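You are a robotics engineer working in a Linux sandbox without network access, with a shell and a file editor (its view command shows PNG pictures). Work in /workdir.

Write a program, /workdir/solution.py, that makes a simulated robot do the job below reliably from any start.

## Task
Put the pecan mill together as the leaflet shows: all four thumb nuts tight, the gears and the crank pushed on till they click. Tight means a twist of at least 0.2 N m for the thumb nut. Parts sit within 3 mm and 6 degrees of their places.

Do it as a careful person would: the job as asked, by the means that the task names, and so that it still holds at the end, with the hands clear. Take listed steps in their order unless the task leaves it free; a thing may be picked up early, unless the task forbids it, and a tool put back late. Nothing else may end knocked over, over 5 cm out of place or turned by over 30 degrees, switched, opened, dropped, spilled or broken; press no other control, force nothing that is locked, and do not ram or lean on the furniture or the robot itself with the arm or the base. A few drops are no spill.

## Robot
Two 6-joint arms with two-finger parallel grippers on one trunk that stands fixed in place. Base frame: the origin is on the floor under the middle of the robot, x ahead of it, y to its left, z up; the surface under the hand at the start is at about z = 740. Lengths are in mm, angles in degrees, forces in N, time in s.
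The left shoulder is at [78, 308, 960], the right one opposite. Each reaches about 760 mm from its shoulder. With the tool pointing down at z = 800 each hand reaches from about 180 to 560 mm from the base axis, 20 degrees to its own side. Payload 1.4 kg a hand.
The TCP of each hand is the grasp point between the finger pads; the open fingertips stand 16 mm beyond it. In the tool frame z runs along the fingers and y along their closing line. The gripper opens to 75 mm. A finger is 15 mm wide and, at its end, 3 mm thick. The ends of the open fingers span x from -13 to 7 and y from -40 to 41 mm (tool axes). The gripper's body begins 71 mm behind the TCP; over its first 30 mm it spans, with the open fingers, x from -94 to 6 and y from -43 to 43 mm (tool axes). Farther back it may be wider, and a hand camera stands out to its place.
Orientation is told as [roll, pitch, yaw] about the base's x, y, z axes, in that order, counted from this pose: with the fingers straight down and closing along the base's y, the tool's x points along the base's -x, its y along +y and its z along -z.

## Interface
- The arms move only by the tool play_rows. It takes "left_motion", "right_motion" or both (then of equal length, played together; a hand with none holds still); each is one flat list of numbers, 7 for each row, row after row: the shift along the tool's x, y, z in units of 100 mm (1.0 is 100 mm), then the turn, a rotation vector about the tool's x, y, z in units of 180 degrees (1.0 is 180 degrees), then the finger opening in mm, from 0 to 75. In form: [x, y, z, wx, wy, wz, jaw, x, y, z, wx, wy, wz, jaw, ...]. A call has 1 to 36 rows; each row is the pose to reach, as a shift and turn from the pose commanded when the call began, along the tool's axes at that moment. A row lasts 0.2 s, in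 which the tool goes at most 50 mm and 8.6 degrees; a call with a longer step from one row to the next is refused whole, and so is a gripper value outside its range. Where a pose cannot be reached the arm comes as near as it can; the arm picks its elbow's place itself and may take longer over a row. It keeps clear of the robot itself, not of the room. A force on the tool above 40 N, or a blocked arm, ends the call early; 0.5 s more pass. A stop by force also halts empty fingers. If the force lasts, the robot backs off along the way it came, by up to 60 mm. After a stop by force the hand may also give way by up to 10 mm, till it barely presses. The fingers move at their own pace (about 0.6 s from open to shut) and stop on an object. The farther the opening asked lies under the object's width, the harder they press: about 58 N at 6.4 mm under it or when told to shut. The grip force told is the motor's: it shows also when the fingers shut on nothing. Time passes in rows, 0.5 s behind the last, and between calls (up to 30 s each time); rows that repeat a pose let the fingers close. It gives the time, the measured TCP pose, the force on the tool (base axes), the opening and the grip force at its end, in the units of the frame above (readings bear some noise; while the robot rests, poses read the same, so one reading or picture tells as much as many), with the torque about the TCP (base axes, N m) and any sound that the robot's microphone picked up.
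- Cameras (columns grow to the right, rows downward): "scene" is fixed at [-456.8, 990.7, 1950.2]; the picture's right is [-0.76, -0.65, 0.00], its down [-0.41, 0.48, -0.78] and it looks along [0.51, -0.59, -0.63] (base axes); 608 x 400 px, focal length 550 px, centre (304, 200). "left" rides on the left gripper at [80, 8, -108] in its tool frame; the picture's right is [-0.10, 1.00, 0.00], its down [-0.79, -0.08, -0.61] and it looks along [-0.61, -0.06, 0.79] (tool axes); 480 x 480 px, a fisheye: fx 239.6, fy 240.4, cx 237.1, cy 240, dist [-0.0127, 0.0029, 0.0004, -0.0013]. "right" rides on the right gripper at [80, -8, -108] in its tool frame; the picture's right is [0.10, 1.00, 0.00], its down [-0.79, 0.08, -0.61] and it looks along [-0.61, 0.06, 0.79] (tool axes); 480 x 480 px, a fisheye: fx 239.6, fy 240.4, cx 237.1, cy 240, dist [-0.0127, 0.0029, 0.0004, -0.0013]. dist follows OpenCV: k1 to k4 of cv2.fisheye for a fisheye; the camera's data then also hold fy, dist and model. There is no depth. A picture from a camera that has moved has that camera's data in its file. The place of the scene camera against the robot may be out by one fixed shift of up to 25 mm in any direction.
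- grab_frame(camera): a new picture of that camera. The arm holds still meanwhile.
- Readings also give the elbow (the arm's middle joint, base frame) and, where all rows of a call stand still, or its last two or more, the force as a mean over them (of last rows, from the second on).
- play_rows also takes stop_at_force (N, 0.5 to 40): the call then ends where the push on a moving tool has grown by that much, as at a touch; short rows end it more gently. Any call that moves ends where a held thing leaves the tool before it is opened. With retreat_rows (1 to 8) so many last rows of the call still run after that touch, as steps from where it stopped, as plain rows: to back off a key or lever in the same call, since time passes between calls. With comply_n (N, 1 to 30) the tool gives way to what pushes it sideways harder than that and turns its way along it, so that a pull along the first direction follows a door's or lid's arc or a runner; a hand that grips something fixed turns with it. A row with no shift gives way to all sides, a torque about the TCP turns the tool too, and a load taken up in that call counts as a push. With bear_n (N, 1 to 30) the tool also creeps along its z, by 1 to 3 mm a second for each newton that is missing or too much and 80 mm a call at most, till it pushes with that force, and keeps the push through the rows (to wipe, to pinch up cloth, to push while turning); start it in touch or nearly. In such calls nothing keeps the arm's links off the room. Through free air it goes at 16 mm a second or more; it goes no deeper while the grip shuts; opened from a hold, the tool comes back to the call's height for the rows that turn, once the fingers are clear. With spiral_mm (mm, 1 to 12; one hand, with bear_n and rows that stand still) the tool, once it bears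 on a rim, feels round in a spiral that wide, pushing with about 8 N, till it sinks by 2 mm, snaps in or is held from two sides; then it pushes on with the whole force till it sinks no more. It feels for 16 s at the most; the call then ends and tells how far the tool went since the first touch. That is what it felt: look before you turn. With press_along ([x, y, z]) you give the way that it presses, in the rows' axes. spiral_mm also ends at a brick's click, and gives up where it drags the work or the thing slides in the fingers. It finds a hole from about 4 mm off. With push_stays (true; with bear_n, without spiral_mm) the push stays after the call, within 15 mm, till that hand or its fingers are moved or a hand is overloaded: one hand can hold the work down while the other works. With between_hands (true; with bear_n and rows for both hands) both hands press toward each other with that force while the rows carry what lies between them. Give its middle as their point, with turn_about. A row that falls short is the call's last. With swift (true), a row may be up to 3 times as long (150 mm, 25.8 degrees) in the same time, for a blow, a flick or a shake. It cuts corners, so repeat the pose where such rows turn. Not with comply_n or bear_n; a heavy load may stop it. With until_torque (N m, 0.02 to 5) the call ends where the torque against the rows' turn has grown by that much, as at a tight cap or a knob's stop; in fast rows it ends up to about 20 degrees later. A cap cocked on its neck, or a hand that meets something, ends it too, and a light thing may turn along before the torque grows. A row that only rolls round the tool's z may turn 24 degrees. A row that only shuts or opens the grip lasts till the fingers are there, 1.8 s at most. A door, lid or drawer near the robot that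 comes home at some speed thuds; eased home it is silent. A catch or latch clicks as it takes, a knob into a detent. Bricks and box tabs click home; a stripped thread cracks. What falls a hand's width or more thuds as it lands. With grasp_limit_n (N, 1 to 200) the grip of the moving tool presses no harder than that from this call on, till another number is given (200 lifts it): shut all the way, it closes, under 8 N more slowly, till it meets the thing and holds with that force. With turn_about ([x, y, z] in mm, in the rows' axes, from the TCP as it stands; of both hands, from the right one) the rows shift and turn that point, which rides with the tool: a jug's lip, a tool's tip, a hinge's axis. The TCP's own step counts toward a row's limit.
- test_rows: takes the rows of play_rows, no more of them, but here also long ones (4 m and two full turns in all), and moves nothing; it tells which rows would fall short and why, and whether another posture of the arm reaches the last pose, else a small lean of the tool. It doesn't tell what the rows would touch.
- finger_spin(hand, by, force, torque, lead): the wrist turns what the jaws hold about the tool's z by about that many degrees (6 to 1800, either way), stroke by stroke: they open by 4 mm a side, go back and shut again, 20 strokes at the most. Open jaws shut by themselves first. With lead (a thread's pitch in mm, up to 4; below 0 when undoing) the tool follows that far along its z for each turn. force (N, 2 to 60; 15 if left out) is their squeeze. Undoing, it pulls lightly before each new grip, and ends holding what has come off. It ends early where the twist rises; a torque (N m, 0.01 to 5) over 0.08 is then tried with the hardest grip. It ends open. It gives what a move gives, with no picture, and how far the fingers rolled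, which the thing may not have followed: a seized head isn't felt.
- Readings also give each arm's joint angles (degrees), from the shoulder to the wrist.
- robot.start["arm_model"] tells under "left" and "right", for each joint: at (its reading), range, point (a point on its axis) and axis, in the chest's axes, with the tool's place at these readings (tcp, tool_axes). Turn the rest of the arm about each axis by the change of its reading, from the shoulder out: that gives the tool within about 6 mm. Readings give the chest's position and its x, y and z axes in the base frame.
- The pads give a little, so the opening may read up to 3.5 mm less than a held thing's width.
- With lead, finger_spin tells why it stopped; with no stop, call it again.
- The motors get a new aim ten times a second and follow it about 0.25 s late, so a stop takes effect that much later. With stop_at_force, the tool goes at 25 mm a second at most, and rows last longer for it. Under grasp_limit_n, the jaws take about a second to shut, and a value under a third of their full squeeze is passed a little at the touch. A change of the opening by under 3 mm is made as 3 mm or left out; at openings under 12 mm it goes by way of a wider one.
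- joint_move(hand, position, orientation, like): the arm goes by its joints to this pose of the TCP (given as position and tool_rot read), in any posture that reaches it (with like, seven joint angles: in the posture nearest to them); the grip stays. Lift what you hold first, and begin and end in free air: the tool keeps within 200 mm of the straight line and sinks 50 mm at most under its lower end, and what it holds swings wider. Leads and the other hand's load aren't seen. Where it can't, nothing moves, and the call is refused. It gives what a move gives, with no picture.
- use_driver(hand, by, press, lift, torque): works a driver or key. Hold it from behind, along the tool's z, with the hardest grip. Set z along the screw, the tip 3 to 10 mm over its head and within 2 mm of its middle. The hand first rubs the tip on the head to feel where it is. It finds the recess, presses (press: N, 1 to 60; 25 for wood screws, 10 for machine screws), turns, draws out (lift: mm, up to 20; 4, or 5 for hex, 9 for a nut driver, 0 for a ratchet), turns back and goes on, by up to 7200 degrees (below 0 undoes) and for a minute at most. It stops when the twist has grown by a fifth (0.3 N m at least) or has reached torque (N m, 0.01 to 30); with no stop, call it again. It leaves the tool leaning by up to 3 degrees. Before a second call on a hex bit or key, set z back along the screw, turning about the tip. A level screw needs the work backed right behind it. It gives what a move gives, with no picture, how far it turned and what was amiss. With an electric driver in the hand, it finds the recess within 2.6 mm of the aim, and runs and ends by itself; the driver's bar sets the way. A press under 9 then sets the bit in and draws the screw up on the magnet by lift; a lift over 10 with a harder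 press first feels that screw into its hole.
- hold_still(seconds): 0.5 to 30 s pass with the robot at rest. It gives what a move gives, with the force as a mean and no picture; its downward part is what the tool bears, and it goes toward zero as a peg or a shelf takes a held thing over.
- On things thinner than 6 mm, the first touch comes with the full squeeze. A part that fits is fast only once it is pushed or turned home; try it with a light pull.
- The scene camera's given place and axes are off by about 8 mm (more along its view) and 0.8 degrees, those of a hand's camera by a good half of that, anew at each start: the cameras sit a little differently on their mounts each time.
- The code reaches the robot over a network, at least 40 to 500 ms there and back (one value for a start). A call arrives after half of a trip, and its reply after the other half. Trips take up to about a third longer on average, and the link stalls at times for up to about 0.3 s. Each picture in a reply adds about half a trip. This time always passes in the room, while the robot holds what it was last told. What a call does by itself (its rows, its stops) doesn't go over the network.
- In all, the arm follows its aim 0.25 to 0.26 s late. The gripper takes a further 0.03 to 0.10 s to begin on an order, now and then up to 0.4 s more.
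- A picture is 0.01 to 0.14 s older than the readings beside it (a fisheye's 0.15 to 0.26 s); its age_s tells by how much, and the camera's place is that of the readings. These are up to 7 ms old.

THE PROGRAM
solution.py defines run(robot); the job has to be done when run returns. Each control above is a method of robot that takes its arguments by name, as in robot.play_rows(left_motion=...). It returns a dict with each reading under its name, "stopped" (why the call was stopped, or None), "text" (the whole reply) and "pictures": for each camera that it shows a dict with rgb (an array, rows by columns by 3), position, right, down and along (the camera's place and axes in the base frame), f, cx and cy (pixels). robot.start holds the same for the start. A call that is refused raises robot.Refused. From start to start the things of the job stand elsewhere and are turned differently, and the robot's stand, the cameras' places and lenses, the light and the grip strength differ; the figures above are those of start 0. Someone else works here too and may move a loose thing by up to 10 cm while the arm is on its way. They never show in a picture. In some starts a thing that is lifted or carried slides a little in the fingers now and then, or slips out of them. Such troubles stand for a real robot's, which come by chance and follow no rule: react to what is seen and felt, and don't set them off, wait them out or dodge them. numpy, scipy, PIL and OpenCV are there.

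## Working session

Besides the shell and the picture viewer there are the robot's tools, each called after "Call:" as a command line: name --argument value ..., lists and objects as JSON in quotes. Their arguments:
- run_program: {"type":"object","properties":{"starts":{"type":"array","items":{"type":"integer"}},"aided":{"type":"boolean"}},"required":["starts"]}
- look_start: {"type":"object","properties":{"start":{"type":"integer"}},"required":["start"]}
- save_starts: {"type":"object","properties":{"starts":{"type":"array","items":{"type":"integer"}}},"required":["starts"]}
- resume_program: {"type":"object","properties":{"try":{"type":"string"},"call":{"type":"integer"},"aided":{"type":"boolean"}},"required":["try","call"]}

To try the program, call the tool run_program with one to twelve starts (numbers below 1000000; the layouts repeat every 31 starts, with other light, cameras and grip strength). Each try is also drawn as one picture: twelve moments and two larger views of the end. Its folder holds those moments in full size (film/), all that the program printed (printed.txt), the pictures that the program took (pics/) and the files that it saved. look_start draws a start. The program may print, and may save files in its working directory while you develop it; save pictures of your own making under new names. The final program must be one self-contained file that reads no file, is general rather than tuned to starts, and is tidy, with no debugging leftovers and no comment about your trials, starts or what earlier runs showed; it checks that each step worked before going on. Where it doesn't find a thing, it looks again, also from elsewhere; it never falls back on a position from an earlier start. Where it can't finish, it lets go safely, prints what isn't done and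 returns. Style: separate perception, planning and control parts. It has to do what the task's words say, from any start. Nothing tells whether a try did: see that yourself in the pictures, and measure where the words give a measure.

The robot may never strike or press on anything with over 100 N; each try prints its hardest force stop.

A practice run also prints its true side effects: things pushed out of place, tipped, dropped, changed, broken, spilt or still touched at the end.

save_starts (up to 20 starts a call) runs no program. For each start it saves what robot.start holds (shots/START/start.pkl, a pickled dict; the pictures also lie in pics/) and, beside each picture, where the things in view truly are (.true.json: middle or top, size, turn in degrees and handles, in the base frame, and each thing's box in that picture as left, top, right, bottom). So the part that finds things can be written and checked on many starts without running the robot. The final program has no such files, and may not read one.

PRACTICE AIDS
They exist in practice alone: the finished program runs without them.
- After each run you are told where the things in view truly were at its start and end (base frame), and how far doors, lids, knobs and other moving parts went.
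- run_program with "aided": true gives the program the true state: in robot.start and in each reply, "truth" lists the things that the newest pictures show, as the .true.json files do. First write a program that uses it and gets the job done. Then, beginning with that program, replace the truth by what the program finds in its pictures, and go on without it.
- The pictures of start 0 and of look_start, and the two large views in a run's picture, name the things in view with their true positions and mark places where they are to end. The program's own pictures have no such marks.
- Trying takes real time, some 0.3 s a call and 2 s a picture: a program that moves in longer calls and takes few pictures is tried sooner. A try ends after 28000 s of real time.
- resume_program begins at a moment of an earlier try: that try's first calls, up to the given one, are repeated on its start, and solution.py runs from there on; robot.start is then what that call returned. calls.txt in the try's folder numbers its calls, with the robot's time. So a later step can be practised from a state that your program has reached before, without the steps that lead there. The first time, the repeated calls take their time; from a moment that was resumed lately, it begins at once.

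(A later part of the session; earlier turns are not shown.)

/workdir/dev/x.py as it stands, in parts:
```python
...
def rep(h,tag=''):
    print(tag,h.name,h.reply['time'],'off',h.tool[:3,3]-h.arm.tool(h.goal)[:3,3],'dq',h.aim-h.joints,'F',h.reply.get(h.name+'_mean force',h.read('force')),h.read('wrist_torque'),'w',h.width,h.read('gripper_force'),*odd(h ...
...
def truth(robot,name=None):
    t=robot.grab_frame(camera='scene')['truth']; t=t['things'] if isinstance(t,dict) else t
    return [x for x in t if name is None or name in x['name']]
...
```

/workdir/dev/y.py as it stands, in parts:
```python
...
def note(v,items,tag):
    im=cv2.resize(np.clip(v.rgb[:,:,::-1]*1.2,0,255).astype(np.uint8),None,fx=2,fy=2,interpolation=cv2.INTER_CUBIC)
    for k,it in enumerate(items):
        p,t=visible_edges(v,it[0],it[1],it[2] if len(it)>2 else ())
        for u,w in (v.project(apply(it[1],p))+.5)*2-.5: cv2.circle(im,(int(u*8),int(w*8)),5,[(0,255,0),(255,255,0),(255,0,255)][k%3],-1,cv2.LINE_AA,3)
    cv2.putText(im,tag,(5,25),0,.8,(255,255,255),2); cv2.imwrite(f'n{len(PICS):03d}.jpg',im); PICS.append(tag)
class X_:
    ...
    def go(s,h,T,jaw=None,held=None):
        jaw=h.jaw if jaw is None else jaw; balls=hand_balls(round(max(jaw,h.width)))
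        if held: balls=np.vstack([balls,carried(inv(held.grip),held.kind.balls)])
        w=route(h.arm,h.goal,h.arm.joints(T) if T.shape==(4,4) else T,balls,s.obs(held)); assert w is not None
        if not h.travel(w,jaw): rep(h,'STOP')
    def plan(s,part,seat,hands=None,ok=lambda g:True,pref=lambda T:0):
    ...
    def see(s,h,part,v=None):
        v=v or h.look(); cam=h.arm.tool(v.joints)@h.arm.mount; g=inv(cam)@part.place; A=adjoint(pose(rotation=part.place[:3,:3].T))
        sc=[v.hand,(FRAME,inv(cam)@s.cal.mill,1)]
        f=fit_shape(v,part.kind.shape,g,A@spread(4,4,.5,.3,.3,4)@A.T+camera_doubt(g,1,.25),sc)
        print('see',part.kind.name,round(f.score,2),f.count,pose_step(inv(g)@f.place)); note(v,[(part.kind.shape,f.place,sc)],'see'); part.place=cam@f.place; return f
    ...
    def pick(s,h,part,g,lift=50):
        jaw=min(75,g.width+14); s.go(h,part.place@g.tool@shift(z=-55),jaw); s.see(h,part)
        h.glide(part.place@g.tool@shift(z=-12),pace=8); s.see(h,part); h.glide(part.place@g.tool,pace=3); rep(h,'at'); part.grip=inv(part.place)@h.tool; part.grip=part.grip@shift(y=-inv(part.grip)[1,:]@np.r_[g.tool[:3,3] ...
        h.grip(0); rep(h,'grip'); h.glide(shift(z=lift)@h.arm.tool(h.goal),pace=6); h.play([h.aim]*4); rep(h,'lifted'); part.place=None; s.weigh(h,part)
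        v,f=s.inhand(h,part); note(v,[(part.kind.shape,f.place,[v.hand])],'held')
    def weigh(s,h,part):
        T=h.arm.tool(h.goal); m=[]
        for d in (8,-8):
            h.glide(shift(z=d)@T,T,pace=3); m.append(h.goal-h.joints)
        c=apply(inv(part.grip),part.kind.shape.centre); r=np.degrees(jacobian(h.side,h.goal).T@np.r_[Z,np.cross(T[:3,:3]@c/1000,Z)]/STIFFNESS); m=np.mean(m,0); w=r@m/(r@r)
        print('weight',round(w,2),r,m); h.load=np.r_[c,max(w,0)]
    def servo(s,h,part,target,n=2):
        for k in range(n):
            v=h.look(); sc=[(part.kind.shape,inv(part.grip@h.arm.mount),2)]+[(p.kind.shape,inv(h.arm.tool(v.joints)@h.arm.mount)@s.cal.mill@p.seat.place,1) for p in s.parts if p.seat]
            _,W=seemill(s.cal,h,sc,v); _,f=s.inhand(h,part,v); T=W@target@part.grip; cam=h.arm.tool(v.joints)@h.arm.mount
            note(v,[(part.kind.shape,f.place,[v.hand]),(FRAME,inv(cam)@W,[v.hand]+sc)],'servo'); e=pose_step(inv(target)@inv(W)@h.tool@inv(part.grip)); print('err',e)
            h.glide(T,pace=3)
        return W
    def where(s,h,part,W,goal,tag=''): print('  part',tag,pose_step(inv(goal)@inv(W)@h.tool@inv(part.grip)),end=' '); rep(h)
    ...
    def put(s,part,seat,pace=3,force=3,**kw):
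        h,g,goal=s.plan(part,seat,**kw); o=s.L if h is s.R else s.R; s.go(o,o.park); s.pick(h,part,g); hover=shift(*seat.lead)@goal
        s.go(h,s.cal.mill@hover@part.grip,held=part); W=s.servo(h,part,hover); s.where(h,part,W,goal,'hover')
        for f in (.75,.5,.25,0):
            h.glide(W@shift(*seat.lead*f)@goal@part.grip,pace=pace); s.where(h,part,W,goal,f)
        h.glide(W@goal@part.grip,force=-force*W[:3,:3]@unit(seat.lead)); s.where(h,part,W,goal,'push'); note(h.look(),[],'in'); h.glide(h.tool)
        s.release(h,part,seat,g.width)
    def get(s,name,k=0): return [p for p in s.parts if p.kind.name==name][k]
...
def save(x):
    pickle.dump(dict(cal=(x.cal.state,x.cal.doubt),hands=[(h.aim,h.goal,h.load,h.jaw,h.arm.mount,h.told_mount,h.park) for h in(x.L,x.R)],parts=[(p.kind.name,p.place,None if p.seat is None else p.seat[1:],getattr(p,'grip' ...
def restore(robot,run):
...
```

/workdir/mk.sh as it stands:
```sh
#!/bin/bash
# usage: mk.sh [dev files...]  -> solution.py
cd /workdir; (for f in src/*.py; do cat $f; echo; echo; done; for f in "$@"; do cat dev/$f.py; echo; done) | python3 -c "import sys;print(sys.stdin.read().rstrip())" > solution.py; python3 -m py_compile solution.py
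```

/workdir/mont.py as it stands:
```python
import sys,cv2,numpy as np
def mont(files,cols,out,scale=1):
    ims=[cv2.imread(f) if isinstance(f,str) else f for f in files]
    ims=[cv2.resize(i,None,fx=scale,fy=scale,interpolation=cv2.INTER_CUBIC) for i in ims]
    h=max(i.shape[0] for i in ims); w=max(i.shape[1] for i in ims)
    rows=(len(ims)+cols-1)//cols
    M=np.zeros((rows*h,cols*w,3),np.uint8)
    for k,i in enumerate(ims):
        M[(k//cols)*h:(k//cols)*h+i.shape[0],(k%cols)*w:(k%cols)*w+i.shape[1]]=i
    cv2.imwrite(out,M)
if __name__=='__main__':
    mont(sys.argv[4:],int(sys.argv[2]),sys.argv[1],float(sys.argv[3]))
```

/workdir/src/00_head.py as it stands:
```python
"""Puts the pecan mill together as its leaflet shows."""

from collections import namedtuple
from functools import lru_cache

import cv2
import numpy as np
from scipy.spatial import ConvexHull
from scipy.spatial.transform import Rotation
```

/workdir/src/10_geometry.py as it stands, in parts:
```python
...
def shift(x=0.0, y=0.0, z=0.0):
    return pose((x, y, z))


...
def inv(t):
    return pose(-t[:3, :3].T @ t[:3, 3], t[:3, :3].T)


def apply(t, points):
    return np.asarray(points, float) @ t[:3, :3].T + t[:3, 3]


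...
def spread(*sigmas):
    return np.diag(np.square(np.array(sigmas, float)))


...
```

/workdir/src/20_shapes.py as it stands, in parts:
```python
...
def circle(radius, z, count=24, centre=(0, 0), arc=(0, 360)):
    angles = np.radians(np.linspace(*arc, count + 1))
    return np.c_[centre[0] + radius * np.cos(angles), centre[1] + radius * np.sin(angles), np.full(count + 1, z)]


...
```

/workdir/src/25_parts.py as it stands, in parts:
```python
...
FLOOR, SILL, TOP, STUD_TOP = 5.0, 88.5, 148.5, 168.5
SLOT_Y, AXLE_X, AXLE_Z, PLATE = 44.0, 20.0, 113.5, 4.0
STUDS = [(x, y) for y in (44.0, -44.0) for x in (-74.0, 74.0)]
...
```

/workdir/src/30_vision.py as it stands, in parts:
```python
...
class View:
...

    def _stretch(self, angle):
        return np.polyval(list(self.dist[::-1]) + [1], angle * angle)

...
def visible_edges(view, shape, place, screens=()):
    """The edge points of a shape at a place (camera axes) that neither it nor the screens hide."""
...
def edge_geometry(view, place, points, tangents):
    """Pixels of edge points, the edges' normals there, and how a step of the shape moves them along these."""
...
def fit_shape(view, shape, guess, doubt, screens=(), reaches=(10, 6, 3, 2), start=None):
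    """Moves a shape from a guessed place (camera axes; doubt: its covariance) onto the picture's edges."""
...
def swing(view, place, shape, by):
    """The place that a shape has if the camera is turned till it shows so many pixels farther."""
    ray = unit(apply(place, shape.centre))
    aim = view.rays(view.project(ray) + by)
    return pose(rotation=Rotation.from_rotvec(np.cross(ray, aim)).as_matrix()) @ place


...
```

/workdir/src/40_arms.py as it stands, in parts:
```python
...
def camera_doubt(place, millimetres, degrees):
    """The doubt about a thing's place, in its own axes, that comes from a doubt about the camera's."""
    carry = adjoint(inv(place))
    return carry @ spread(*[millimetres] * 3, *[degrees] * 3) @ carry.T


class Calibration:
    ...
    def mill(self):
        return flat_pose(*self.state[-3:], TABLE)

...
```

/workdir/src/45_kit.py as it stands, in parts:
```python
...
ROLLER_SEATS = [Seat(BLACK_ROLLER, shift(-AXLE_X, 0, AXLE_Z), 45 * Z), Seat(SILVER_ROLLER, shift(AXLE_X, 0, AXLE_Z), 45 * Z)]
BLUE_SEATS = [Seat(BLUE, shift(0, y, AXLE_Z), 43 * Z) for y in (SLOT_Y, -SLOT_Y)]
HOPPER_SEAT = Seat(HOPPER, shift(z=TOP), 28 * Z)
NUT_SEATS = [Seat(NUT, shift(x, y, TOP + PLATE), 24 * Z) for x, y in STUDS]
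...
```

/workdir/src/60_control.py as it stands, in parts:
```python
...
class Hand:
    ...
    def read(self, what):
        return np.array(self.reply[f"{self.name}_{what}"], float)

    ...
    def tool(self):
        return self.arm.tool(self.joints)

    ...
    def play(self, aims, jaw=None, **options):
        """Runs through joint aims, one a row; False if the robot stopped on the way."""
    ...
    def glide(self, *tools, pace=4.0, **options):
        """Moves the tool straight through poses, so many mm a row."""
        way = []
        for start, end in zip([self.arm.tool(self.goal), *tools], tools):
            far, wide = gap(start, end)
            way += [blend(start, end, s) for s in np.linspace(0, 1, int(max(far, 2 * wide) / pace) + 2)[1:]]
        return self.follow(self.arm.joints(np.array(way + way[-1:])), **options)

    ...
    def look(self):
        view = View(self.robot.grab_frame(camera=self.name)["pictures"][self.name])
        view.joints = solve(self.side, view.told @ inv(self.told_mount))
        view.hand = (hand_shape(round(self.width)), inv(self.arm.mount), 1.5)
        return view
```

Call:
resume_program --try "012_start28" --call 86 --aided true

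```text
start 28: the program crashed; ended at 324 s after 86 calls; force stops 0; side effects: none; picture: runs/015_start28/film.png
truly, at the start (base frame, mm): mill frame middle [454.0, 3.0, 824.0], turned -91.0 degrees; catch box middle [273.0, 127.0, 762.0], turned 6.0 degrees; white bearing middle [465.0, 313.0, 752.0], turned -129.0 degrees; blue bearing middle [269.0, 410.0, 757.0], turned 76.0 degrees; white bearing middle [280.0, 265.0, 758.0], turned -90.0 degrees; blue bearing middle [607.0, -29.0, 757.0], turned 135.0 degrees; black roller middle [471.0, 215.0, 769.0], turned -90.0 degrees; silver roller middle [463.0, 147.0, 769.0], turned -90.0 degrees; hopper middle [455.0, -232.0, 770.0], turned -91.0 degrees; finger guard middle [237.0, -489.0, 762.0], turned 124.0 degrees; hopper lid middle [390.0, -427.0, 758.0], turned 43.0 degrees; black gear middle [254.0, -117.0, 750.0], turned 52.0 degrees; brass gear middle [236.0, -236.0, 750.0], turned 139.0 degrees; crank middle [263.0, -364.0, 751.0], turned 158.0 degrees; thumb nut middle [352.0, 1.0, 748.0], turned 179.0 degrees; thumb nut middle [271.0, -6.0, 748.0], turned -37.0 degrees
truly, at the end (base frame, mm): mill frame middle [454.0, 3.0, 824.0], turned -91.0 degrees; catch box middle [273.0, 127.0, 762.0], turned 6.0 degrees; white bearing middle [503.0, 2.0, 842.0], turned 89.0 degrees; white bearing middle [414.0, 4.0, 842.0], turned -91.0 degrees; blue bearing middle [607.0, -29.0, 757.0], turned 135.0 degrees; black roller middle [450.0, 23.0, 854.0], turned -92.0 degrees; silver roller middle [441.0, -17.0, 854.0], turned -92.0 degrees; hopper middle [455.0, -232.0, 770.0], turned -91.0 degrees; finger guard middle [237.0, -489.0, 762.0], turned 124.0 degrees; hopper lid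 middle [390.0, -427.0, 758.0], turned 43.0 degrees; black gear middle [254.0, -117.0, 750.0], turned 52.0 degrees; brass gear middle [236.0, -236.0, 750.0], turned 139.0 degrees; crank middle [263.0, -364.0, 751.0], turned 158.0 degrees; thumb nut middle [352.0, 1.0, 748.0], turned 179.0 degrees; thumb nut middle [271.0, -6.0, 748.0], turned -37.0 degrees; thumb nut middle [351.0, -171.0, 748.0], turned -65.0 degrees
t 292.2 off [-0.13 -0.33 -0.35] dq [-0.1  -0.1  -0.01  0.   -0.04  0.  ] F [0.06, 0.1, -0.01] [-0.02 -0.03  0.  ] w 0.0 44.4
weight 0.2 [ 0.   -0.15 -0.16 -0.2   0.27 -0.  ] [-0.07  0.05 -0.2  -0.1  -0.04  0.03]
inhand 0.11 119 [-0.16 -0.37 -1.52  1.28 -0.61  4.45]
mill left 0.7 610 [ 1.53 -0.74 -0.28  0.14 -0.   -0.06]
inhand 0.32 127 [ 1.14 -0.58 -4.    4.65 -3.03  3.51]
err [ 0.61  3.2  -2.38  2.25  2.65  5.13]
mill left 0.65 566 [-0.72  0.42  0.08  0.2   0.1   0.17]
inhand 0.3 119 [ 0.72  0.6  -0.84 -4.44  1.03 -3.55]
err [ 2.35 -5.16 -0.83 -1.86 -0.75 -5.77]
  part hover [ 0.12  0.8  41.55 -0.15 -0.01 -0.1 ]  left 309.2 off [ 0.92 -0.11 -1.45] dq [ 0.31 -1.15  0.65 -0.62  0.54  0.62] F [ 1.1 -1.1  0.3] [0.02 0.02 0.01] w 0.0 44.2
  part 0.75 [ 0.61  0.13 31.57  0.03  0.08  0.22]  left 310.9 off [ 0.07 -0.66 -0.67] dq [ 0.1   0.58  0.31 -0.27  0.21  0.12] F [0.3 0.2 0.3] [-0.03  0.06 -0.01] w 0.0 44.6
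  part 0.5 [-0.11  0.46 21.77  0.15 -0.25  0.03]  left 312.5 off [0.36 0.26 0.22] dq [-0.12  0.84  0.03 -0.14 -0.36 -0.42] F [-0.2 -0.8  0.2] [ 0.04 -0.02  0.03] w 0.0 44.2
  part 0.25 [ 0.92 -0.16 10.95  0.05  0.08 -0.08]  left 314.2 off [-0.17 -0.97  0.21] dq [ 0.07  0.55  0.57 -0.61  0.28 -0.05] F [-0.1  0.3  0.1] [0.02 0.03 0.01] w 0.0 45.0
  part 0 [ 0.86  1.31  1.1   0.09 -0.14  0.09]  left 315.9 off [ 1.23 -0.78  1.08] dq [-0.2   0.53  0.75 -0.59 -0.46 -0.1 ] F [0.2 0.7 0.6] [ 0.03  0.   -0.01] w 0.0 45.0
  part push [-3.75 -5.51 -4.94 -0.99  0.78 -0.05]  left 317.0 off [-4.86  3.29 -4.8 ] dq [-0.04  0.11  0.24  0.46  0.55 -0.36] F [0.4 0.1 0.2] [-0.01  0.02  0.  ] w 0.0 44.6
  truth [ 31.61 147.51  17.  ] 135.0 0 [740.0, 775.0]
Traceback (most recent call last):
  File "solution.py", line 1033, in run
    x.put(x.get('blue bearing',0),BLUE_SEATS[1]); x.put(x.get('blue bearing',1),BLUE_SEATS[0]); save(x)
                                                  ~~~~~^^^^^^^^^^^^^^^^^^^^^^^^^^^^^^^^^^^^^^^
  File "solution.py", line 1008, in put
    h,g,goal=s.plan(part,seat,**kw); o=s.L if h is s.R else s.R; s.go(o,o.park); s.pick(h,part,g); hover=shift(*seat.lead)@goal
             ~~~~~~^^^^^^^^^^^^^^^^
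  File "solution.py", line 973, in plan
    assert np.isfinite(best[0]),k.name
           ~~~~~~~~~~~^^^^^^^^^
AssertionError: blue bearing
```

```bash
cd /workdir; head -62 runs/015_start28/printed.txt | cut -c1-230; python3 mont.py v/a.jpg 4 0.5 runs/015_start28/n00{0,1,2,4,5,6,8,9}.jpg runs/015_start28/n01{3,4,5,6}.jpg
```

```text
plan black roller 3.16 left 65 z [ 0.   -0.26 -0.97] -> [-0.   -0.17 -0.98]
see black roller 0.7 150 [-5.11 -3.36 -1.01 -0.43  0.13 -0.31]
see black roller 0.67 150 [ 4.17  0.46 -0.71  0.35  0.03 -0.04]
at left 199.8 off [0.2  0.41 0.92] dq [ 0.25  0.92  0.25 -0.33  0.38  0.49] F [-0.6  0.3 -0.2] [-0.03  0.02  0.  ] w 74.9 0.1
grip left 201.5 off [0.49 0.49 0.92] dq [ 0.26  0.92  0.25 -0.23  0.35  0.3 ] F [-0.14, 0.2, 1.78] [-0.02  0.01  0.  ] w 65.4 58.1
lifted left 205.7 off [-6.3   2.   -9.48] dq [ 0.14 -1.6  -1.22  0.33 -0.35 -0.1 ] F [-0.22, 0.26, -2.99] [-0.01 -0.03 -0.01] w 65.4 58.2
weight 2.61 [ 0.   -0.29 -0.17 -0.01 -0.03  0.01] [ 0.03 -0.66 -0.63  0.09  0.01  0.02]
inhand 0.76 130 [-0.28  0.08  0.02  1.48 -0.55  0.78]
mill left 0.63 672 [-0.36 -1.36  0.01 -0.1  -0.05 -0.05]
inhand 0.65 130 [-0.04  0.03 -0.35  0.08  0.03  0.29]
err [ 2.29  4.89  2.    0.92 -0.54  0.82]
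mill left 0.66 638 [ 0.04 -0.7   0.39 -0.08 -0.25  0.07]
inhand 0.65 131 [-0.05  0.04  0.33  0.39 -0.24  0.17]
err [ 0.21 -0.55 -2.73  0.05  0.51  0.01]
  part hover [-3.52  1.78 45.22  0.33 -0.28  0.13]  left 217.7 off [ 1.63 -0.33  0.35] dq [-0.13  0.02 -1.12  1.03 -0.42 -0.43] F [-2.2  1.  -2.9] [-0.03 -0.02  0.01] w 65.4 57.5
  part 0.75 [-2.56 -0.38 32.59 -0.03  0.08 -0.1 ]  left 219.4 off [-0.37 -0.33 -1.06] dq [ 0.15 -1.57 -0.28 -0.23 -0.05  0.06] F [-0.3  0.7 -2.2] [ 0.01 -0.01  0.  ] w 65.4 58.1
  part 0.5 [-2.55  0.4  20.93 -0.07  0.1  -0.01]  left 221.2 off [ 0.43  0.66 -1.43] dq [ 0.08 -1.7  -0.12 -0.31 -0.04  0.11] F [ 2.5 -2.7 -1.5] [0.01 0.06 0.02] w 65.4 57.4
  part 0.25 [-0.06 -0.59 10.58 -0.06  0.07  0.22]  left 222.8 off [-0.58 -0.89 -0.7 ] dq [ 0.09 -1.67 -0.   -0.34 -0.07  0.13] F [ 1.8 -1.9 -1.7] [-0.05  0.01  0.  ] w 65.4 58.0
  part 0 [-1.78  1.87  1.07  0.18  0.01 -0.04]  left 224.5 off [1.8  1.67 1.21] dq [ 0.02 -1.57  0.24 -0.59 -0.08 -0.11] F [ 2.2 -1.1 -1. ] [0.04 0.   0.02] w 65.4 58.1
  part push [ 0.01  0.59  0.15  0.25 -0.19  0.3 ]  left 225.6 off [0.46 0.06 0.14] dq [ 0.26  0.58 -0.26  0.37 -0.61  0.24] F [-3.   2.3  1.1] [ 0.01 -0.22  0.01] w 65.4 57.8
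  truth [-20.21  -9.82 114.  ] -92.0 90 [834.0, 875.0]
plan silver roller 1.28 left 65 z [ 0.   -0.57 -0.82] -> [-0.   -0.57 -0.82]
see silver roller 0.72 170 [-5.26 -3.64 -0.83 -0.26  0.11 -0.44]
see silver roller 0.69 172 [ 2.96 -0.44 -0.06  0.14 -0.   -0.09]
at left 241.3 off [1.18 0.07 0.15] dq [ 0.31  0.49  0.8  -0.6   0.59  0.28] F [1.  0.9 0. ] [ 0.    0.   -0.03] w 75.0 0.0
grip left 243.1 off [ 1.16  0.11 -0.05] dq [ 0.28  0.52  0.72 -0.5   0.48  0.32] F [0.22, 0.53, 2.06] [-0.01 -0.03 -0.04] w 65.4 57.6
lifted left 247.2 off [-4.91  3.27 -9.24] dq [ 0.14 -1.69 -0.8   0.02 -0.42 -0.02] F [-0.17, -0.22, -3.07] [ 0.   -0.01  0.  ] w 65.4 57.8
weight 1.54 [ 0.   -0.29 -0.18 -0.06 -0.41  0.05] [ 0.02 -0.78 -0.31 -0.16 -0.39 -0.06]
inhand 0.75 148 [-0.52 -0.2   0.6  -0.3  -1.03 -0.11]
mill left 0.62 439 [ 1.42 -1.23 -0.25 -0.24 -0.17 -0.05]
inhand 0.61 149 [-0.09  0.09 -0.38  0.9  -0.02  0.97]
err [-3.94 -3.23  1.27 -0.16  0.9   1.91]
mill left 0.59 427 [ 0.01 -0.16 -0.09 -0.27 -0.19 -0.04]
inhand 0.61 149 [ 0.24  0.34 -0.42  1.08  0.32  0.63]
err [-2.69 -3.59 -1.08 -0.03  0.6   1.6 ]
  part hover [-3.86 -1.57 42.48 -0.35  0.68  0.26]  left 259.1 off [-1.46  3.61 -2.4 ] dq [-0.09  0.37 -1.41 -0.17 -1.5  -0.35] F [-3.4  0.6 -2. ] [ 0.05 -0.01  0.04] w 65.4 57.4
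  part 0.75 [-3.73 -2.58 34.55 -0.48  0.89  0.14]  left 260.7 off [-2.38  3.42  0.97] dq [ 0.24  0.34  0.32 -2.17 -1.6   0.15] F [-0.2  1.2 -1. ] [0.07 0.03 0.  ] w 65.4 58.0
  part 0.5 [-2.4   0.47 20.4  -0.17  0.66  0.08]  left 262.4 off [ 0.54  2.14 -1.98] dq [ 0.09 -0.21  0.51 -1.49 -1.52  0.28] F [ 1.  -0.7 -1.3] [ 0.04  0.01 -0.01] w 65.4 57.7
  part 0.25 [-1.77 -2.05  7.96 -0.59  0.4   0.28]  left 264.1 off [-1.88  1.62 -3.21] dq [ 0.24  0.08 -0.34 -0.92 -1.19  0.27] F [-0.2 -0.7 -2.2] [ 0.09 -0.02 -0.01] w 65.4 57.6
  part 0 [-1.02 -0.69  0.38  0.02  0.12 -0.15]  left 265.8 off [-0.66  0.99  0.4 ] dq [ 0.03  0.36 -0.09 -1.04 -1.12 -0.12] F [-1.1  0.9  1.3] [ 0.04 -0.12  0.06] w 65.4 57.4
  part push [-2.46 -0.29 -0.09 -0.11  0.16  0.1 ]  left 266.9 off [-0.25  2.4  -0.07] dq [ 0.21  1.41 -0.37 -0.02  0.22  0.7 ] F [-0.3  0.2  2.4] [ 0.02 -0.15  0.01] w 65.4 57.8
  truth [ 20.85 -18.62 114.  ] -92.0 90 [834.0, 875.0]
plan blue bearing 1.93 left 10 z [ 0.12  0.49 -0.87] -> [-0.   -0.5  -0.87]
see blue bearing 0.25 191 [-4.92  2.17 -1.31  0.47  0.25  8.07]
see blue bearing 0.47 190 [ 0.93 -4.58  4.35  0.19 -0.29 -2.13]
at left 287.2 off [-0.76 -0.87 -1.28] dq [-0.36  0.4  -0.5  -0.41 -0.45 -0.81] F [-0.9  0.1  1.1] [-0.02  0.03  0.  ] w 23.8 0.1
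grip left 288.5 off [-0.35 -0.49 -1.39] dq [-0.23  0.4  -0.56 -0.05 -0.32 -0.3 ] F [0.14, -0.43, 0.11] [0.02 0.02 0.02] w 9.1 57.9
lifted left 292.2 off [-0.13 -0.33 -0.35] dq [-0.1  -0.1  -0.01  0.   -0.04  0.  ] F [0.06, 0.1, -0.01] [-0.02 -0.03  0.  ] w 0.0 44.4
weight 0.2 [ 0.   -0.15 -0.16 -0.2   0.27 -0.  ] [-0.07  0.05 -0.2  -0.1  -0.04  0.03]
inhand 0.11 119 [-0.16 -0.37 -1.52  1.28 -0.61  4.45]
mill left 0.7 610 [ 1.53 -0.74 -0.28  0.14 -0.   -0.06]
inhand 0.32 127 [ 1.14 -0.58 -4.    4.65 -3.03  3.51]
err [ 0.61  3.2  -2.38  2.25  2.65  5.13]
mill left 0.65 566 [-0.72  0.42  0.08  0.2   0.1   0.17]
inhand 0.3 119 [ 0.72  0.6  -0.84 -4.44  1.03 -3.55]
err [ 2.35 -5.16 -0.83 -1.86 -0.75 -5.77]
  part hover [ 0.12  0.8  41.55 -0.15 -0.01 -0.1 ]  left 309.2 off [ 0.92 -0.11 -1.45] dq [ 0.31 -1.15  0.65 -0.62  0.54  0.62] F [ 1.1 -1.1  0.3] [0.02 0.02 0.01] w 0.0 44.2
  part 0.75 [ 0.61  0.13 31.57  0.03  0.08  0.22]  left 310.9 off [ 0.07 -0.66 -0.67] dq [ 0.1   0.58  0.31 -0.27  0.21  0.12] F [0.3 0.2 0.3] [-0.03  0.06 -0.01] w 0.0 44.6
  part 0.5 [-0.11  0.46 21.77  0.15 -0.25  0.03]  left 312.5 off [0.36 0.26 0.22] dq [-0.12  0.84  0.03 -0.14 -0.36 -0.42] F [-0.2 -0.8  0.2] [ 0.04 -0.02  0.03] w 0.0 44.2
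  part 0.25 [ 0.92 -0.16 10.95  0.05  0.08 -0.08]  left 314.2 off [-0.17 -0.97  0.21] dq [ 0.07  0.55  0.57 -0.61  0.28 -0.05] F [-0.1  0.3  0.1] [0.02 0.03 0.01] w 0.0 45.0
  part 0 [ 0.86  1.31  1.1   0.09 -0.14  0.09]  left 315.9 off [ 1.23 -0.78  1.08] dq [-0.2   0.53  0.75 -0.59 -0.46 -0.1 ] F [0.2 0.7 0.6] [ 0.03  0.   -0.01] w 0.0 45.0
  part push [-3.75 -5.51 -4.94 -0.99  0.78 -0.05]  left 317.0 off [-4.86  3.29 -4.8 ] dq [-0.04  0.11  0.24  0.46  0.55 -0.36] F [0.4 0.1 0.2] [-0.01  0.02  0.  ] w 0.0 44.6
```

View /workdir/v/a.jpg

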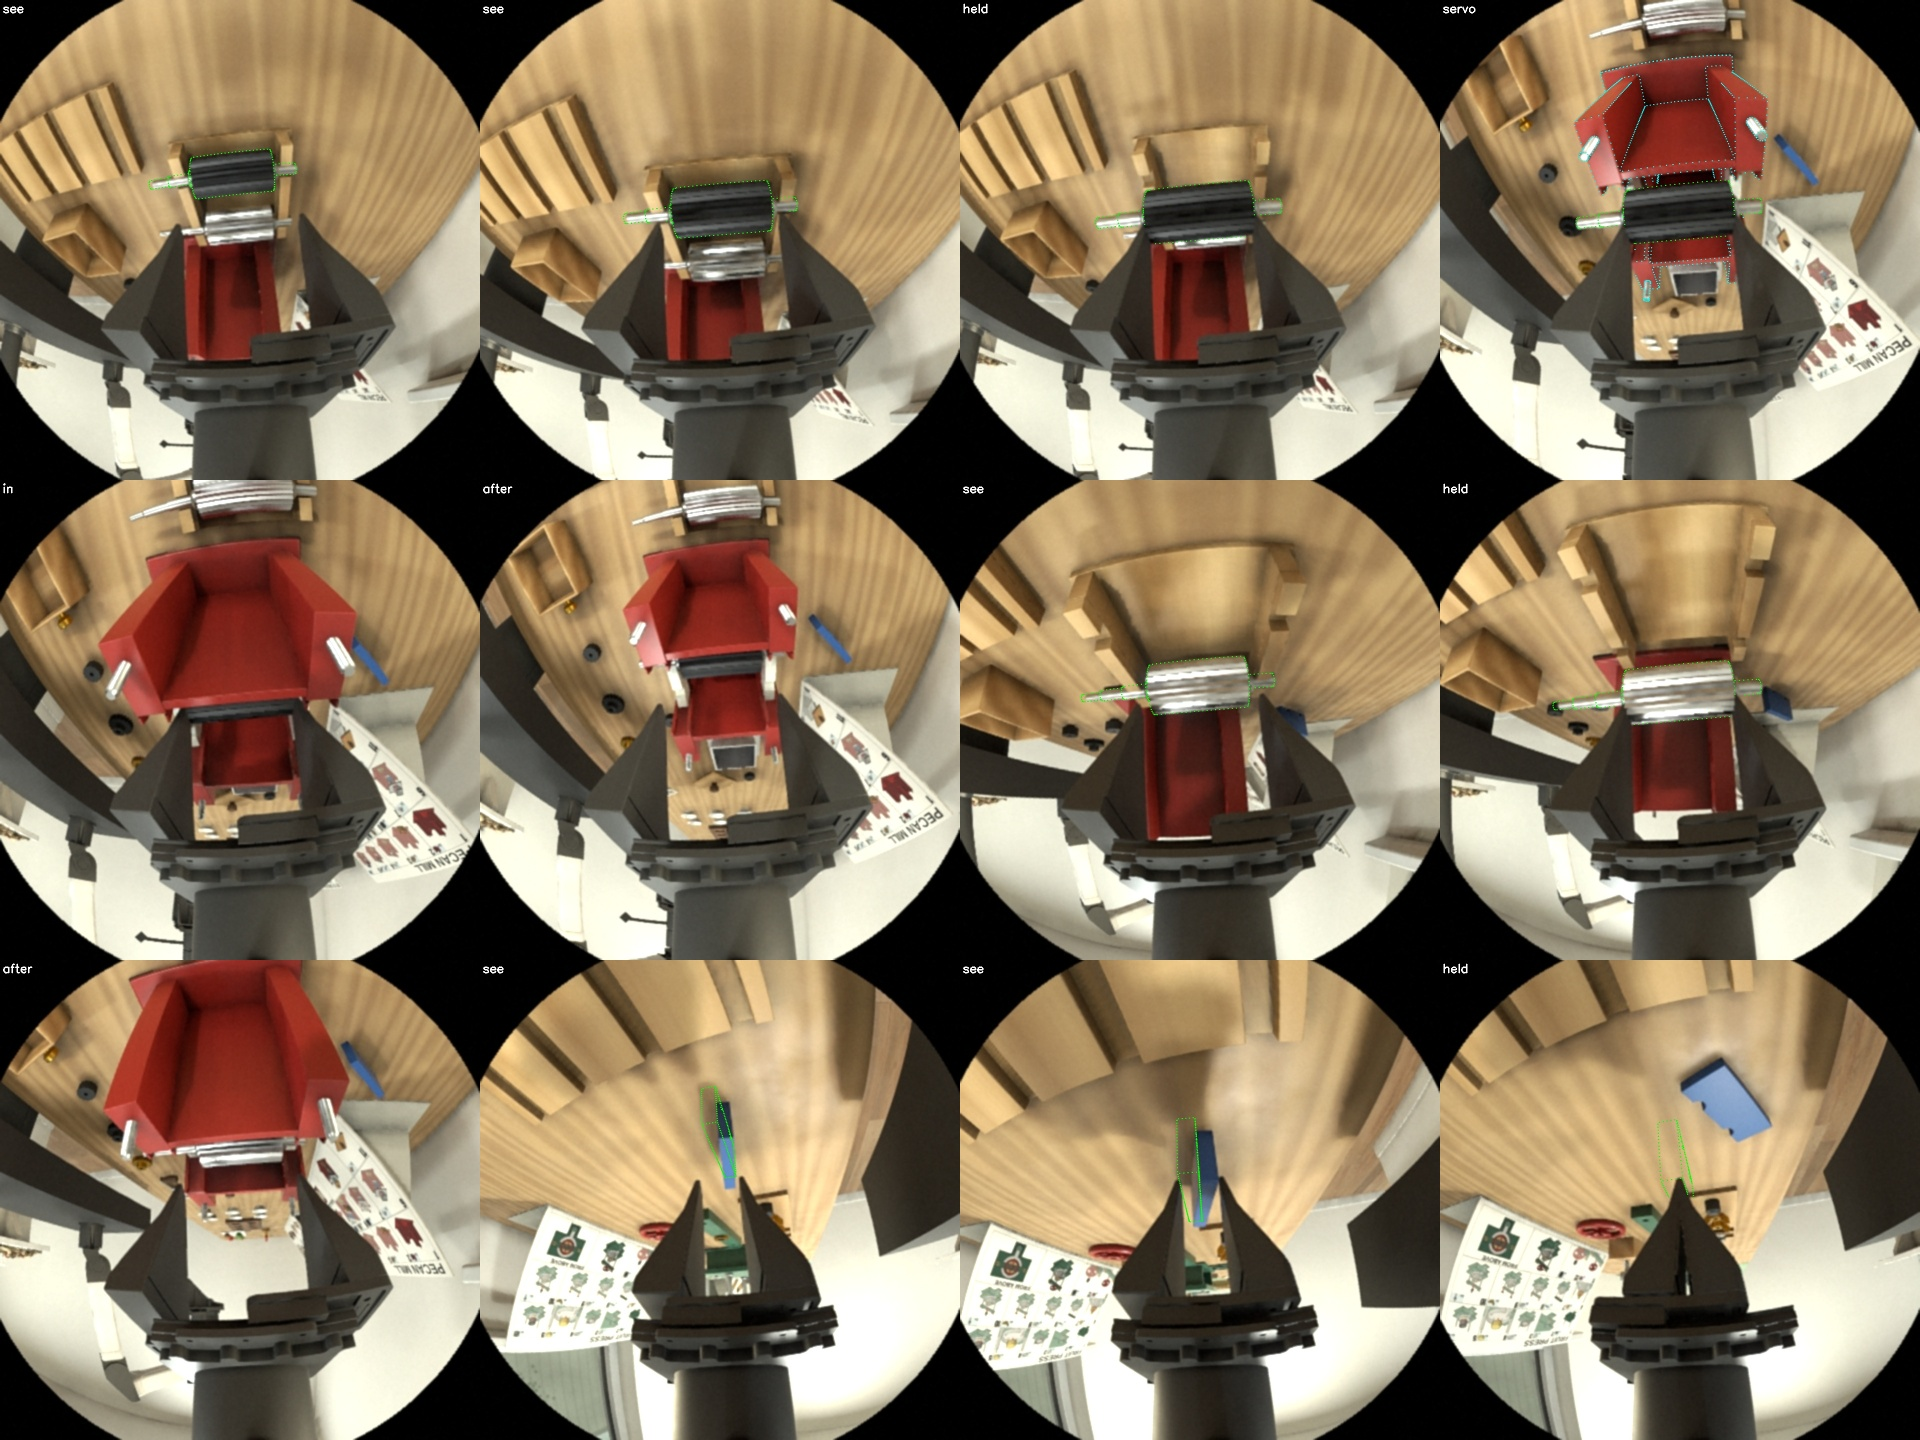

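```bash
cd /workdir; cat >> src/30_vision.py <<'E'


def likely_shifts(view, shape, place, screens, reach, count=3):
    """The places, slid across the picture by up to so many pixels, where a shape's edges meet the most contrast."""
    points, tangents = visible_edges(view, shape, place, screens)
    if len(points) < 8:
        return [place]
    every = len(points) // 150 + 1
    pixels, normals, _ = edge_geometry(view, place, points[::every], tangents[::every])
    maps = np.pad(view.contrast, ((0, 0), (reach, reach), (reach, reach)))
    turns = np.round(np.arctan2(normals[:, 1], normals[:, 0]) / np.pi * len(maps)).astype(int) % len(maps)
    span = 2 * reach + 1
    sums = sum(maps[k, y:y + span, x:x + span] for k, (x, y) in zip(turns, np.round(pixels).astype(int)))
    peaks = np.argwhere(sums >= cv2.dilate(sums, np.ones((5, 5))))
    return [swing(view, place, shape, peak[::-1] - reach) for peak in peaks[np.argsort(-sums[tuple(peaks.T)])[:count]]]
E
python3 - <<'E'
s=open('/workdir/src/30_vision.py').read()
s=s.replace('''    def _stretch(''','''    @cached_property
    def contrast(self):
        """For eight directions, how surely each pixel lies on an edge across that direction."""
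        level = 0.5 * np.linalg.norm(self.rgb, axis=2) + 40
        across, down = [cv2.Sobel(self.rgb, -1, *axis, scale=0.25) for axis in ((1, 0), (0, 1))]
        xx, xy, yy = [np.sum(a * b, axis=2) / level ** 2 for a, b in ((across, across), (across, down), (down, down))]
        along = [c * c * xx + 2 * c * s * xy + s * s * yy for c, s in circle(1, 0, 8, arc=(0, 180))[:-1, :2]]
        maps = np.sqrt(np.maximum(np.float32(along), 0))
        maps = np.clip((maps - np.roll(maps, 4, axis=0) - 0.02) / 0.15, 0, 1)
        return np.array([cv2.GaussianBlur(m, (0, 0), 1.0) for m in maps])

    def _stretch(''',1)
open('/workdir/src/30_vision.py','w').write(s)
s=open('/workdir/src/00_head.py').read().replace("import lru_cache","import cached_property, lru_cache"); open('/workdir/src/00_head.py','w').write(s)
s=open('/workdir/dev/y.py').read()
s=s.replace("f=fit_shape(v,part.kind.shape,g,A@spread(4,4,.5,.3,.3,4)@A.T+camera_doubt(g,1,.25),sc)","D=A@spread(8,8,2,.3,.3,4)@A.T+camera_doubt(g,1,.25); f=max([fit_shape(v,part.kind.shape,g,D,sc,(6,4,3,2),p) for p in [g]+likely_shifts(v,part.kind.shape,g,sc,20)],key=lambda f:f.score)")
s=s.replace("h.play([h.aim]*4); rep(h,'lifted')","rep(h,'lift'); h.play([h.aim]*4); rep(h,'lifted')")
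a=s.index("    def weigh("); b=s.index("    def servo(")
s=s[:a]+"    def weigh(s,h,part): h.load=np.r_[apply(inv(part.grip),part.kind.shape.centre),WEIGHT.get(part.kind.name,0.2)]\n"+s[b:]
s=s.replace("; s.weigh(h,part)","").replace("rep(h,'grip');","rep(h,'grip'); s.weigh(h,part);")
s=s.replace("PICS=[]","PICS=[]; WEIGHT={'black roller':3,'silver roller':3}")
open('/workdir/dev/y.py','w').write(s)
E
cat > dev/e8.py <<'E'
def run(robot):
    x=restore(robot,'012')
    try:
        x.put(x.get('black roller'),ROLLER_SEATS[0],ok=lambda g:g.width>60); x.put(x.get('silver roller'),ROLLER_SEATS[1],ok=lambda g:g.width>60)
        x.put(x.get('blue bearing',0),BLUE_SEATS[1]); 
    finally: save(x)
E
./mk.sh x y e8
```

```text
(no output)
```

Call:
resume_program --try "012_start28" --call 86 --aided true

```text
start 28: the program ran to its end; ended at 312 s after 80 calls; force stops 0; side effects: none; picture: runs/016_start28/film.png
truly, at the start (base frame, mm): mill frame middle [454.0, 3.0, 824.0], turned -91.0 degrees; catch box middle [273.0, 127.0, 762.0], turned 6.0 degrees; white bearing middle [465.0, 313.0, 752.0], turned -129.0 degrees; blue bearing middle [269.0, 410.0, 757.0], turned 76.0 degrees; white bearing middle [280.0, 265.0, 758.0], turned -90.0 degrees; blue bearing middle [607.0, -29.0, 757.0], turned 135.0 degrees; black roller middle [471.0, 215.0, 769.0], turned -90.0 degrees; silver roller middle [463.0, 147.0, 769.0], turned -90.0 degrees; hopper middle [455.0, -232.0, 770.0], turned -91.0 degrees; finger guard middle [237.0, -489.0, 762.0], turned 124.0 degrees; hopper lid middle [390.0, -427.0, 758.0], turned 43.0 degrees; black gear middle [254.0, -117.0, 750.0], turned 52.0 degrees; brass gear middle [236.0, -236.0, 750.0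], turned 139.0 degrees; crank middle [263.0, -364.0, 751.0], turned 158.0 degrees; thumb nut middle [352.0, 1.0, 748.0], turned 179.0 degrees; thumb nut middle [271.0, -6.0, 748.0], turned -37.0 degrees
truly, at the end (base frame, mm): mill frame middle [454.0, 3.0, 824.0], turned -91.0 degrees; catch box middle [273.0, 127.0, 762.0], turned 6.0 degrees; white bearing middle [503.0, 2.0, 842.0], turned 89.0 degrees; blue bearing middle [415.0, 4.0, 872.0], turned -90.0 degrees; white bearing middle [414.0, 4.0, 842.0], turned -91.0 degrees; blue bearing middle [607.0, -29.0, 757.0], turned 135.0 degrees; black roller middle [450.0, 24.0, 854.0], turned -92.0 degrees; silver roller middle [440.0, -16.0, 854.0], turned -92.0 degrees; hopper middle [455.0, -232.0, 770.0], turned -91.0 degrees; finger guard middle [237.0, -489.0, 762.0], turned 124.0 degrees; hopper lid middle [390.0, -427.0, 758.0], turned 43.0 degrees; black gear middle [254.0, -117.0, 750.0], turned 52.0 degrees; brass gear middle [236.0, -236.0, 750.0], turned 139.0 degrees; crank middle [263.0, -364.0, 751.0], turned 158.0 degrees; thumb nut middle [352.0, 1.0, 748.0], turned 179.0 degrees; thumb nut middle [271.0, -6.0, 748.0], turned -37.0 degrees
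.7 -1.5] [ 0.09 -0.01 -0.02] w 65.2 56.3
  part push [-1.59 -0.9  -1.43 -0.17  0.51  0.18]  left 259.9 off [-0.86  1.39 -1.33] dq [-0.04  0.71  0.32 -0.51 -0.29  0.09] F [-0.8  0.4  0.9] [ 0.04 -0.12  0.02] w 65.2 56.0
  truth [ 19.98 -19.6  114.  ] -92.0 90 [834.0, 875.0]
plan blue bearing 1.93 left 10 z [ 0.12  0.49 -0.87] -> [-0.01 -0.5  -0.87]
see blue bearing 0.98 134 [ 8.4   5.55  2.54 -0.04 -0.74 -0.11]
see blue bearing 0.88 195 [ 0.3  -0.66 -0.07 -1.04 -0.29 -0.34]
at left 280.8 off [-2.46 -0.31 -2.03] dq [ 0.09  0.3   0.26 -0.4  -0.18 -0.32] F [ 0.3 -0.9  0.5] [0.01 0.04 0.  ] w 23.8 0.0
grip left 282.1 off [-1.24 -0.61 -2.08] dq [-0.01  0.24  0.26 -0.07 -0.06 -0.17] F [0.05, -0.17, 1.28] [-0.04  0.05 -0.01] w 9.1 57.7
lift left 284.8 off [-1.45 -0.67 -0.7 ] dq [ 0.06 -0.74 -0.61  0.17  0.27  0.08] F [-1.4 -0.2 -1.7] [-0.02  0.   -0.03] w 8.9 58.8
lifted left 286.2 off [-1.21 -0.68 -0.56] dq [ 0.03 -0.74 -0.58  0.17  0.27  0.09] F [-0.43, 0.18, -0.99] [ 0.   -0.02  0.  ] w 8.9 58.1
inhand 0.93 103 [ 0.17 -0.15 -1.02  0.41  0.59 -0.41]
mill left 0.74 582 [ 2.21 -0.2  -0.33  0.17 -0.05 -0.06]
inhand 0.88 102 [-0.81 -0.33  2.5   0.2  -0.33  0.21]
err [-4.55 -0.52  2.89 -0.31  0.2  -0.02]
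mill left 0.73 572 [ 2.13 -0.92 -0.49  0.12 -0.08 -0.05]
inhand 0.91 100 [-0.15  0.01  1.27 -0.21  1.17 -0.01]
err [-0.9   0.61  1.53 -0.13 -1.35  0.07]
  part hover [-2.64 -2.61 39.76 -0.75  0.29 -0.04]  left 297.2 off [-2.21  2.51 -3.22] dq [ 0.4   0.56 -0.97  0.12  0.66  0.62] F [-1.3  1.3 -1.3] [-0.02  0.    0.  ] w 8.9 58.4
  part 0.75 [-0.64  0.58 31.55  0.3   0.06  0.34]  left 298.9 off [ 0.42  0.61 -0.69] dq [ 0.22  0.89 -0.21  0.13  0.1   0.17] F [0.6 0.6 0.3] [-0.02 -0.01  0.  ] w 8.9 57.9
  part 0.5 [-1.32  1.41 22.15  0.45  0.05  0.02]  left 300.6 off [1.2  1.28 0.65] dq [ 0.11  0.91  0.08 -0.22 -0.75 -0.26] F [0.4 0.4 1.5] [0.03 0.02 0.05] w 8.9 58.1
  part 0.25 [-0.52  0.61 11.48  0.46 -0.05  0.33]  left 302.3 off [0.36 0.54 0.72] dq [ 0.2   1.11 -0.27  0.17 -0.81  0.16] F [0.5 1.  0.4] [0.02 0.04 0.02] w 8.9 57.8
  part 0 [-1.35  1.71  3.21  0.42  0.11 -0.03]  left 304.0 off [1.51 1.28 3.22] dq [ 0.13  0.93  0.66 -0.91 -0.77 -0.19] F [0.7 0.6 2. ] [-0.08  0.03  0.02] w 8.9 58.3
  part push [-0.91  0.46  2.68  0.1   0.13  0.49]  left 305.1 off [0.38 0.84 2.69] dq [ 0.25  1.88  1.18  0.08 -0.26  0.06] F [0.3 1.9 4.2] [-0.16  0.03  0.  ] w 8.9 58.2
  truth [  0.07 -44.64 132.  ] -90.0 0 [855.0, 889.0]
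  truth [ 31.65 147.6   17.  ] 135.0 0 [740.0, 775.0]
```

```bash
cd /workdir; sed -i 's/^FLOOR, SILL, TOP, STUD_TOP = .*/FLOOR, SILL, TOP, STUD_TOP = 5.5, 89.2, 149.0, 169.0/; s/44.0, 20.0, 113.5, 4.0/44.0, 20.0, 114.2, 4.0/' src/25_parts.py; cat > dev/e9.py <<'E'
def run(robot):
    x=restore(robot,'016')
    try:
        x.put(x.get('hopper'),HOPPER_SEAT,force=2)
        p=x.get('thumb nut',0); seat=NUT_SEATS[2]
        h,g,goal=x.plan(p,seat,ok=lambda g:g.tool[2,2]<-.999); x.go(x.R,x.R.park); x.pick(h,p,g); hover=shift(*seat.lead)@goal
        x.go(h,x.cal.mill@hover@p.grip,held=p); W=x.servo(h,p,hover); x.where(h,p,W,goal,'hover')
        for z in (18,15,12,9):
            h.glide(W@shift(z=z)@goal@p.grip,pace=2); x.where(h,p,W,goal,z)
        note(h.look(),[],'on')
        for k in range(3):
            h.reply=robot.finger_spin(hand=h.name,by=360,lead=1,force=20,torque=.3); x.where(h,p,W,goal,'spin'); note(h.look(),[],'spun')
            print([(t['centre'],t['yaw'],t['tilt']) for t in truth(robot,'nut')])
    finally: save(x)
E
./mk.sh x y e9; tail -1 runs/016_start28/calls.txt
```

```text
166 311.4 s grab_frame
```

Call:
resume_program --try "016_start28" --call 166 --aided true

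```text
start 28: the program crashed; ended at 355 s after 28 calls; force stops 0; side effects: none; picture: runs/017_start28/film.png
truly, at the start (base frame, mm): mill frame middle [454.0, 3.0, 824.0], turned -91.0 degrees; catch box middle [273.0, 127.0, 762.0], turned 6.0 degrees; white bearing middle [465.0, 313.0, 752.0], turned -129.0 degrees; blue bearing middle [269.0, 410.0, 757.0], turned 76.0 degrees; white bearing middle [280.0, 265.0, 758.0], turned -90.0 degrees; blue bearing middle [607.0, -29.0, 757.0], turned 135.0 degrees; black roller middle [471.0, 215.0, 769.0], turned -90.0 degrees; silver roller middle [463.0, 147.0, 769.0], turned -90.0 degrees; hopper middle [455.0, -232.0, 770.0], turned -91.0 degrees; finger guard middle [237.0, -489.0, 762.0], turned 124.0 degrees; hopper lid middle [390.0, -427.0, 758.0], turned 43.0 degrees; black gear middle [254.0, -117.0, 750.0], turned 52.0 degrees; brass gear middle [236.0, -236.0, 750.0], turned 139.0 degrees; crank middle [263.0, -364.0, 751.0], turned 158.0 degrees; thumb nut middle [352.0, 1.0, 748.0], turned 179.0 degrees; thumb nut middle [271.0, -6.0, 748.0], turned -37.0 degrees
truly, at the end (base frame, mm): mill frame middle [454.0, 3.0, 824.0], turned -91.0 degrees; catch box middle [273.0, 127.0, 762.0], turned 6.0 degrees; white bearing middle [503.0, 2.0, 842.0], turned 89.0 degrees; blue bearing middle [414.0, 4.0, 872.0], turned -91.0 degrees; white bearing middle [414.0, 4.0, 842.0], turned -91.0 degrees; blue bearing middle [607.0, -29.0, 757.0], turned 135.0 degrees; black roller middle [450.0, 24.0, 854.0], turned -92.0 degrees; silver roller middle [441.0, -17.0, 854.0], turned -92.0 degrees; hopper middle [449.0, 0.0, 939.0], turned -89.0 degrees; finger guard middle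 [237.0, -489.0, 762.0], turned 124.0 degrees; hopper lid middle [390.0, -427.0, 758.0], turned 43.0 degrees; black gear middle [254.0, -117.0, 750.0], turned 52.0 degrees; brass gear middle [236.0, -236.0, 750.0], turned 139.0 degrees; crank middle [263.0, -364.0, 751.0], turned 158.0 degrees; thumb nut middle [352.0, 1.0, 748.0], turned 179.0 degrees; thumb nut middle [271.0, -6.0, 748.0], turned -37.0 degrees
.57, 0.66] [0.02 0.07 0.11] w 2.7 57.7
lift right 331.7 off [-11.13  -2.15 -11.27] dq [-0.05 -1.6  -1.43 -0.51 -0.65  0.16] F [-0.9  0.7 -3.8] [-0.11  0.01 -0.01] w 2.7 58.7
lifted right 333.2 off [-11.09  -2.15 -11.18] dq [-0.05 -1.6  -1.4  -0.55 -0.65  0.16] F [0.1, -0.01, -3.91] [-0.1  -0.02  0.02] w 2.7 58.0
inhand 0.79 446 [ 0.08  0.    0.47 -0.17  0.01 -0.04]
mill right 0.75 316 [-0.49  1.91  0.18 -0.02 -0.12 -0.2 ]
inhand 0.79 446 [ 0.05 -0.05 -0.04  0.32 -0.04  0.01]
err [  5.23 -11.67  -7.39  -1.63  -1.     0.58]
mill right 0.75 315 [ 0.86  2.49  0.2  -0.03 -0.05 -0.34]
inhand 0.78 446 [-0.02 -0.02  0.02  0.02  0.03  0.07]
err [  4.94 -11.69  -6.71  -1.83  -1.13   0.72]
  part hover [  4.87 -11.13  21.06  -2.11  -1.28   0.67]  right 340.7 off [-9.02 -3.77 -6.04] dq [-0.35  0.57 -0.98 -2.43  0.82  0.88] F [-3.  -1.7 -1.3] [0.01 0.04 0.13] w 2.7 57.4
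  part 0.75 [  4.88 -10.97  20.85  -1.89  -1.19   0.61]  right 342.2 off [-9.08 -3.83  0.68] dq [-0.37  0.15  0.9  -3.53  0.73  0.84] F [-2.  -0.8  3.7] [0.   0.   0.14] w 2.7 58.0
  part 0.5 [  4.5  -10.63  19.93  -1.49  -0.99   0.84]  right 343.7 off [-8.93 -3.63  6.62] dq [-0.38  1.3   1.45 -4.05  0.79  1.06] F [-4.3 -1.4  6.6] [ 0.01 -0.02  0.17] w 2.7 58.2
  part 0.25 [  4.09 -10.46  19.6   -1.05  -0.66   1.  ]  right 345.1 off [-9.02 -3.51 13.07] dq [-0.38  1.95  1.79 -4.46  0.89  1.2 ] F [-3.3 -2.4  9.2] [-0.04  0.04  0.22] w 2.7 58.4
  part 0 [  4.13 -10.43  19.12  -0.61  -0.44   1.06]  right 346.6 off [-9.32 -3.73 19.43] dq [-0.39  2.66  2.06 -4.93  0.85  1.26] F [-3.7 -3.1 11.7] [-0.04  0.02  0.19] w 2.7 57.8
  part push [  4.09 -10.39  18.78  -0.29  -0.29   1.15]  right 347.8 off [-9.48 -3.81 18.99] dq [-0.41  3.67  1.81 -3.21  0.85  1.26] F [-7.9 -4.8 11.3] [-0.01 -0.32  0.22] w 2.7 57.6
  truth [  4.04 -10.93 199.  ] -89.0 0 [909.0, 969.0]
  truth [431.37 -67.48  18.  ] 43.0 0 [740.0, 776.0]
Traceback (most recent call last):
  File "solution.py", line 1056, in run
    h,g,goal=x.plan(p,seat,ok=lambda g:g.tool[2,2]<-.999); x.go(x.R,x.R.park); x.pick(h,p,g); hover=shift(*seat.lead)@goal
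             ~~~~~~^^^^^^^^^^^^^^^^^^^^^^^^^^^^^^^^^^^^^^
  File "solution.py", line 999, in plan
    assert np.isfinite(best[0]),k.name
           ~~~~~~~~~~~^^^^^^^^^
AssertionError: thumb nut
```

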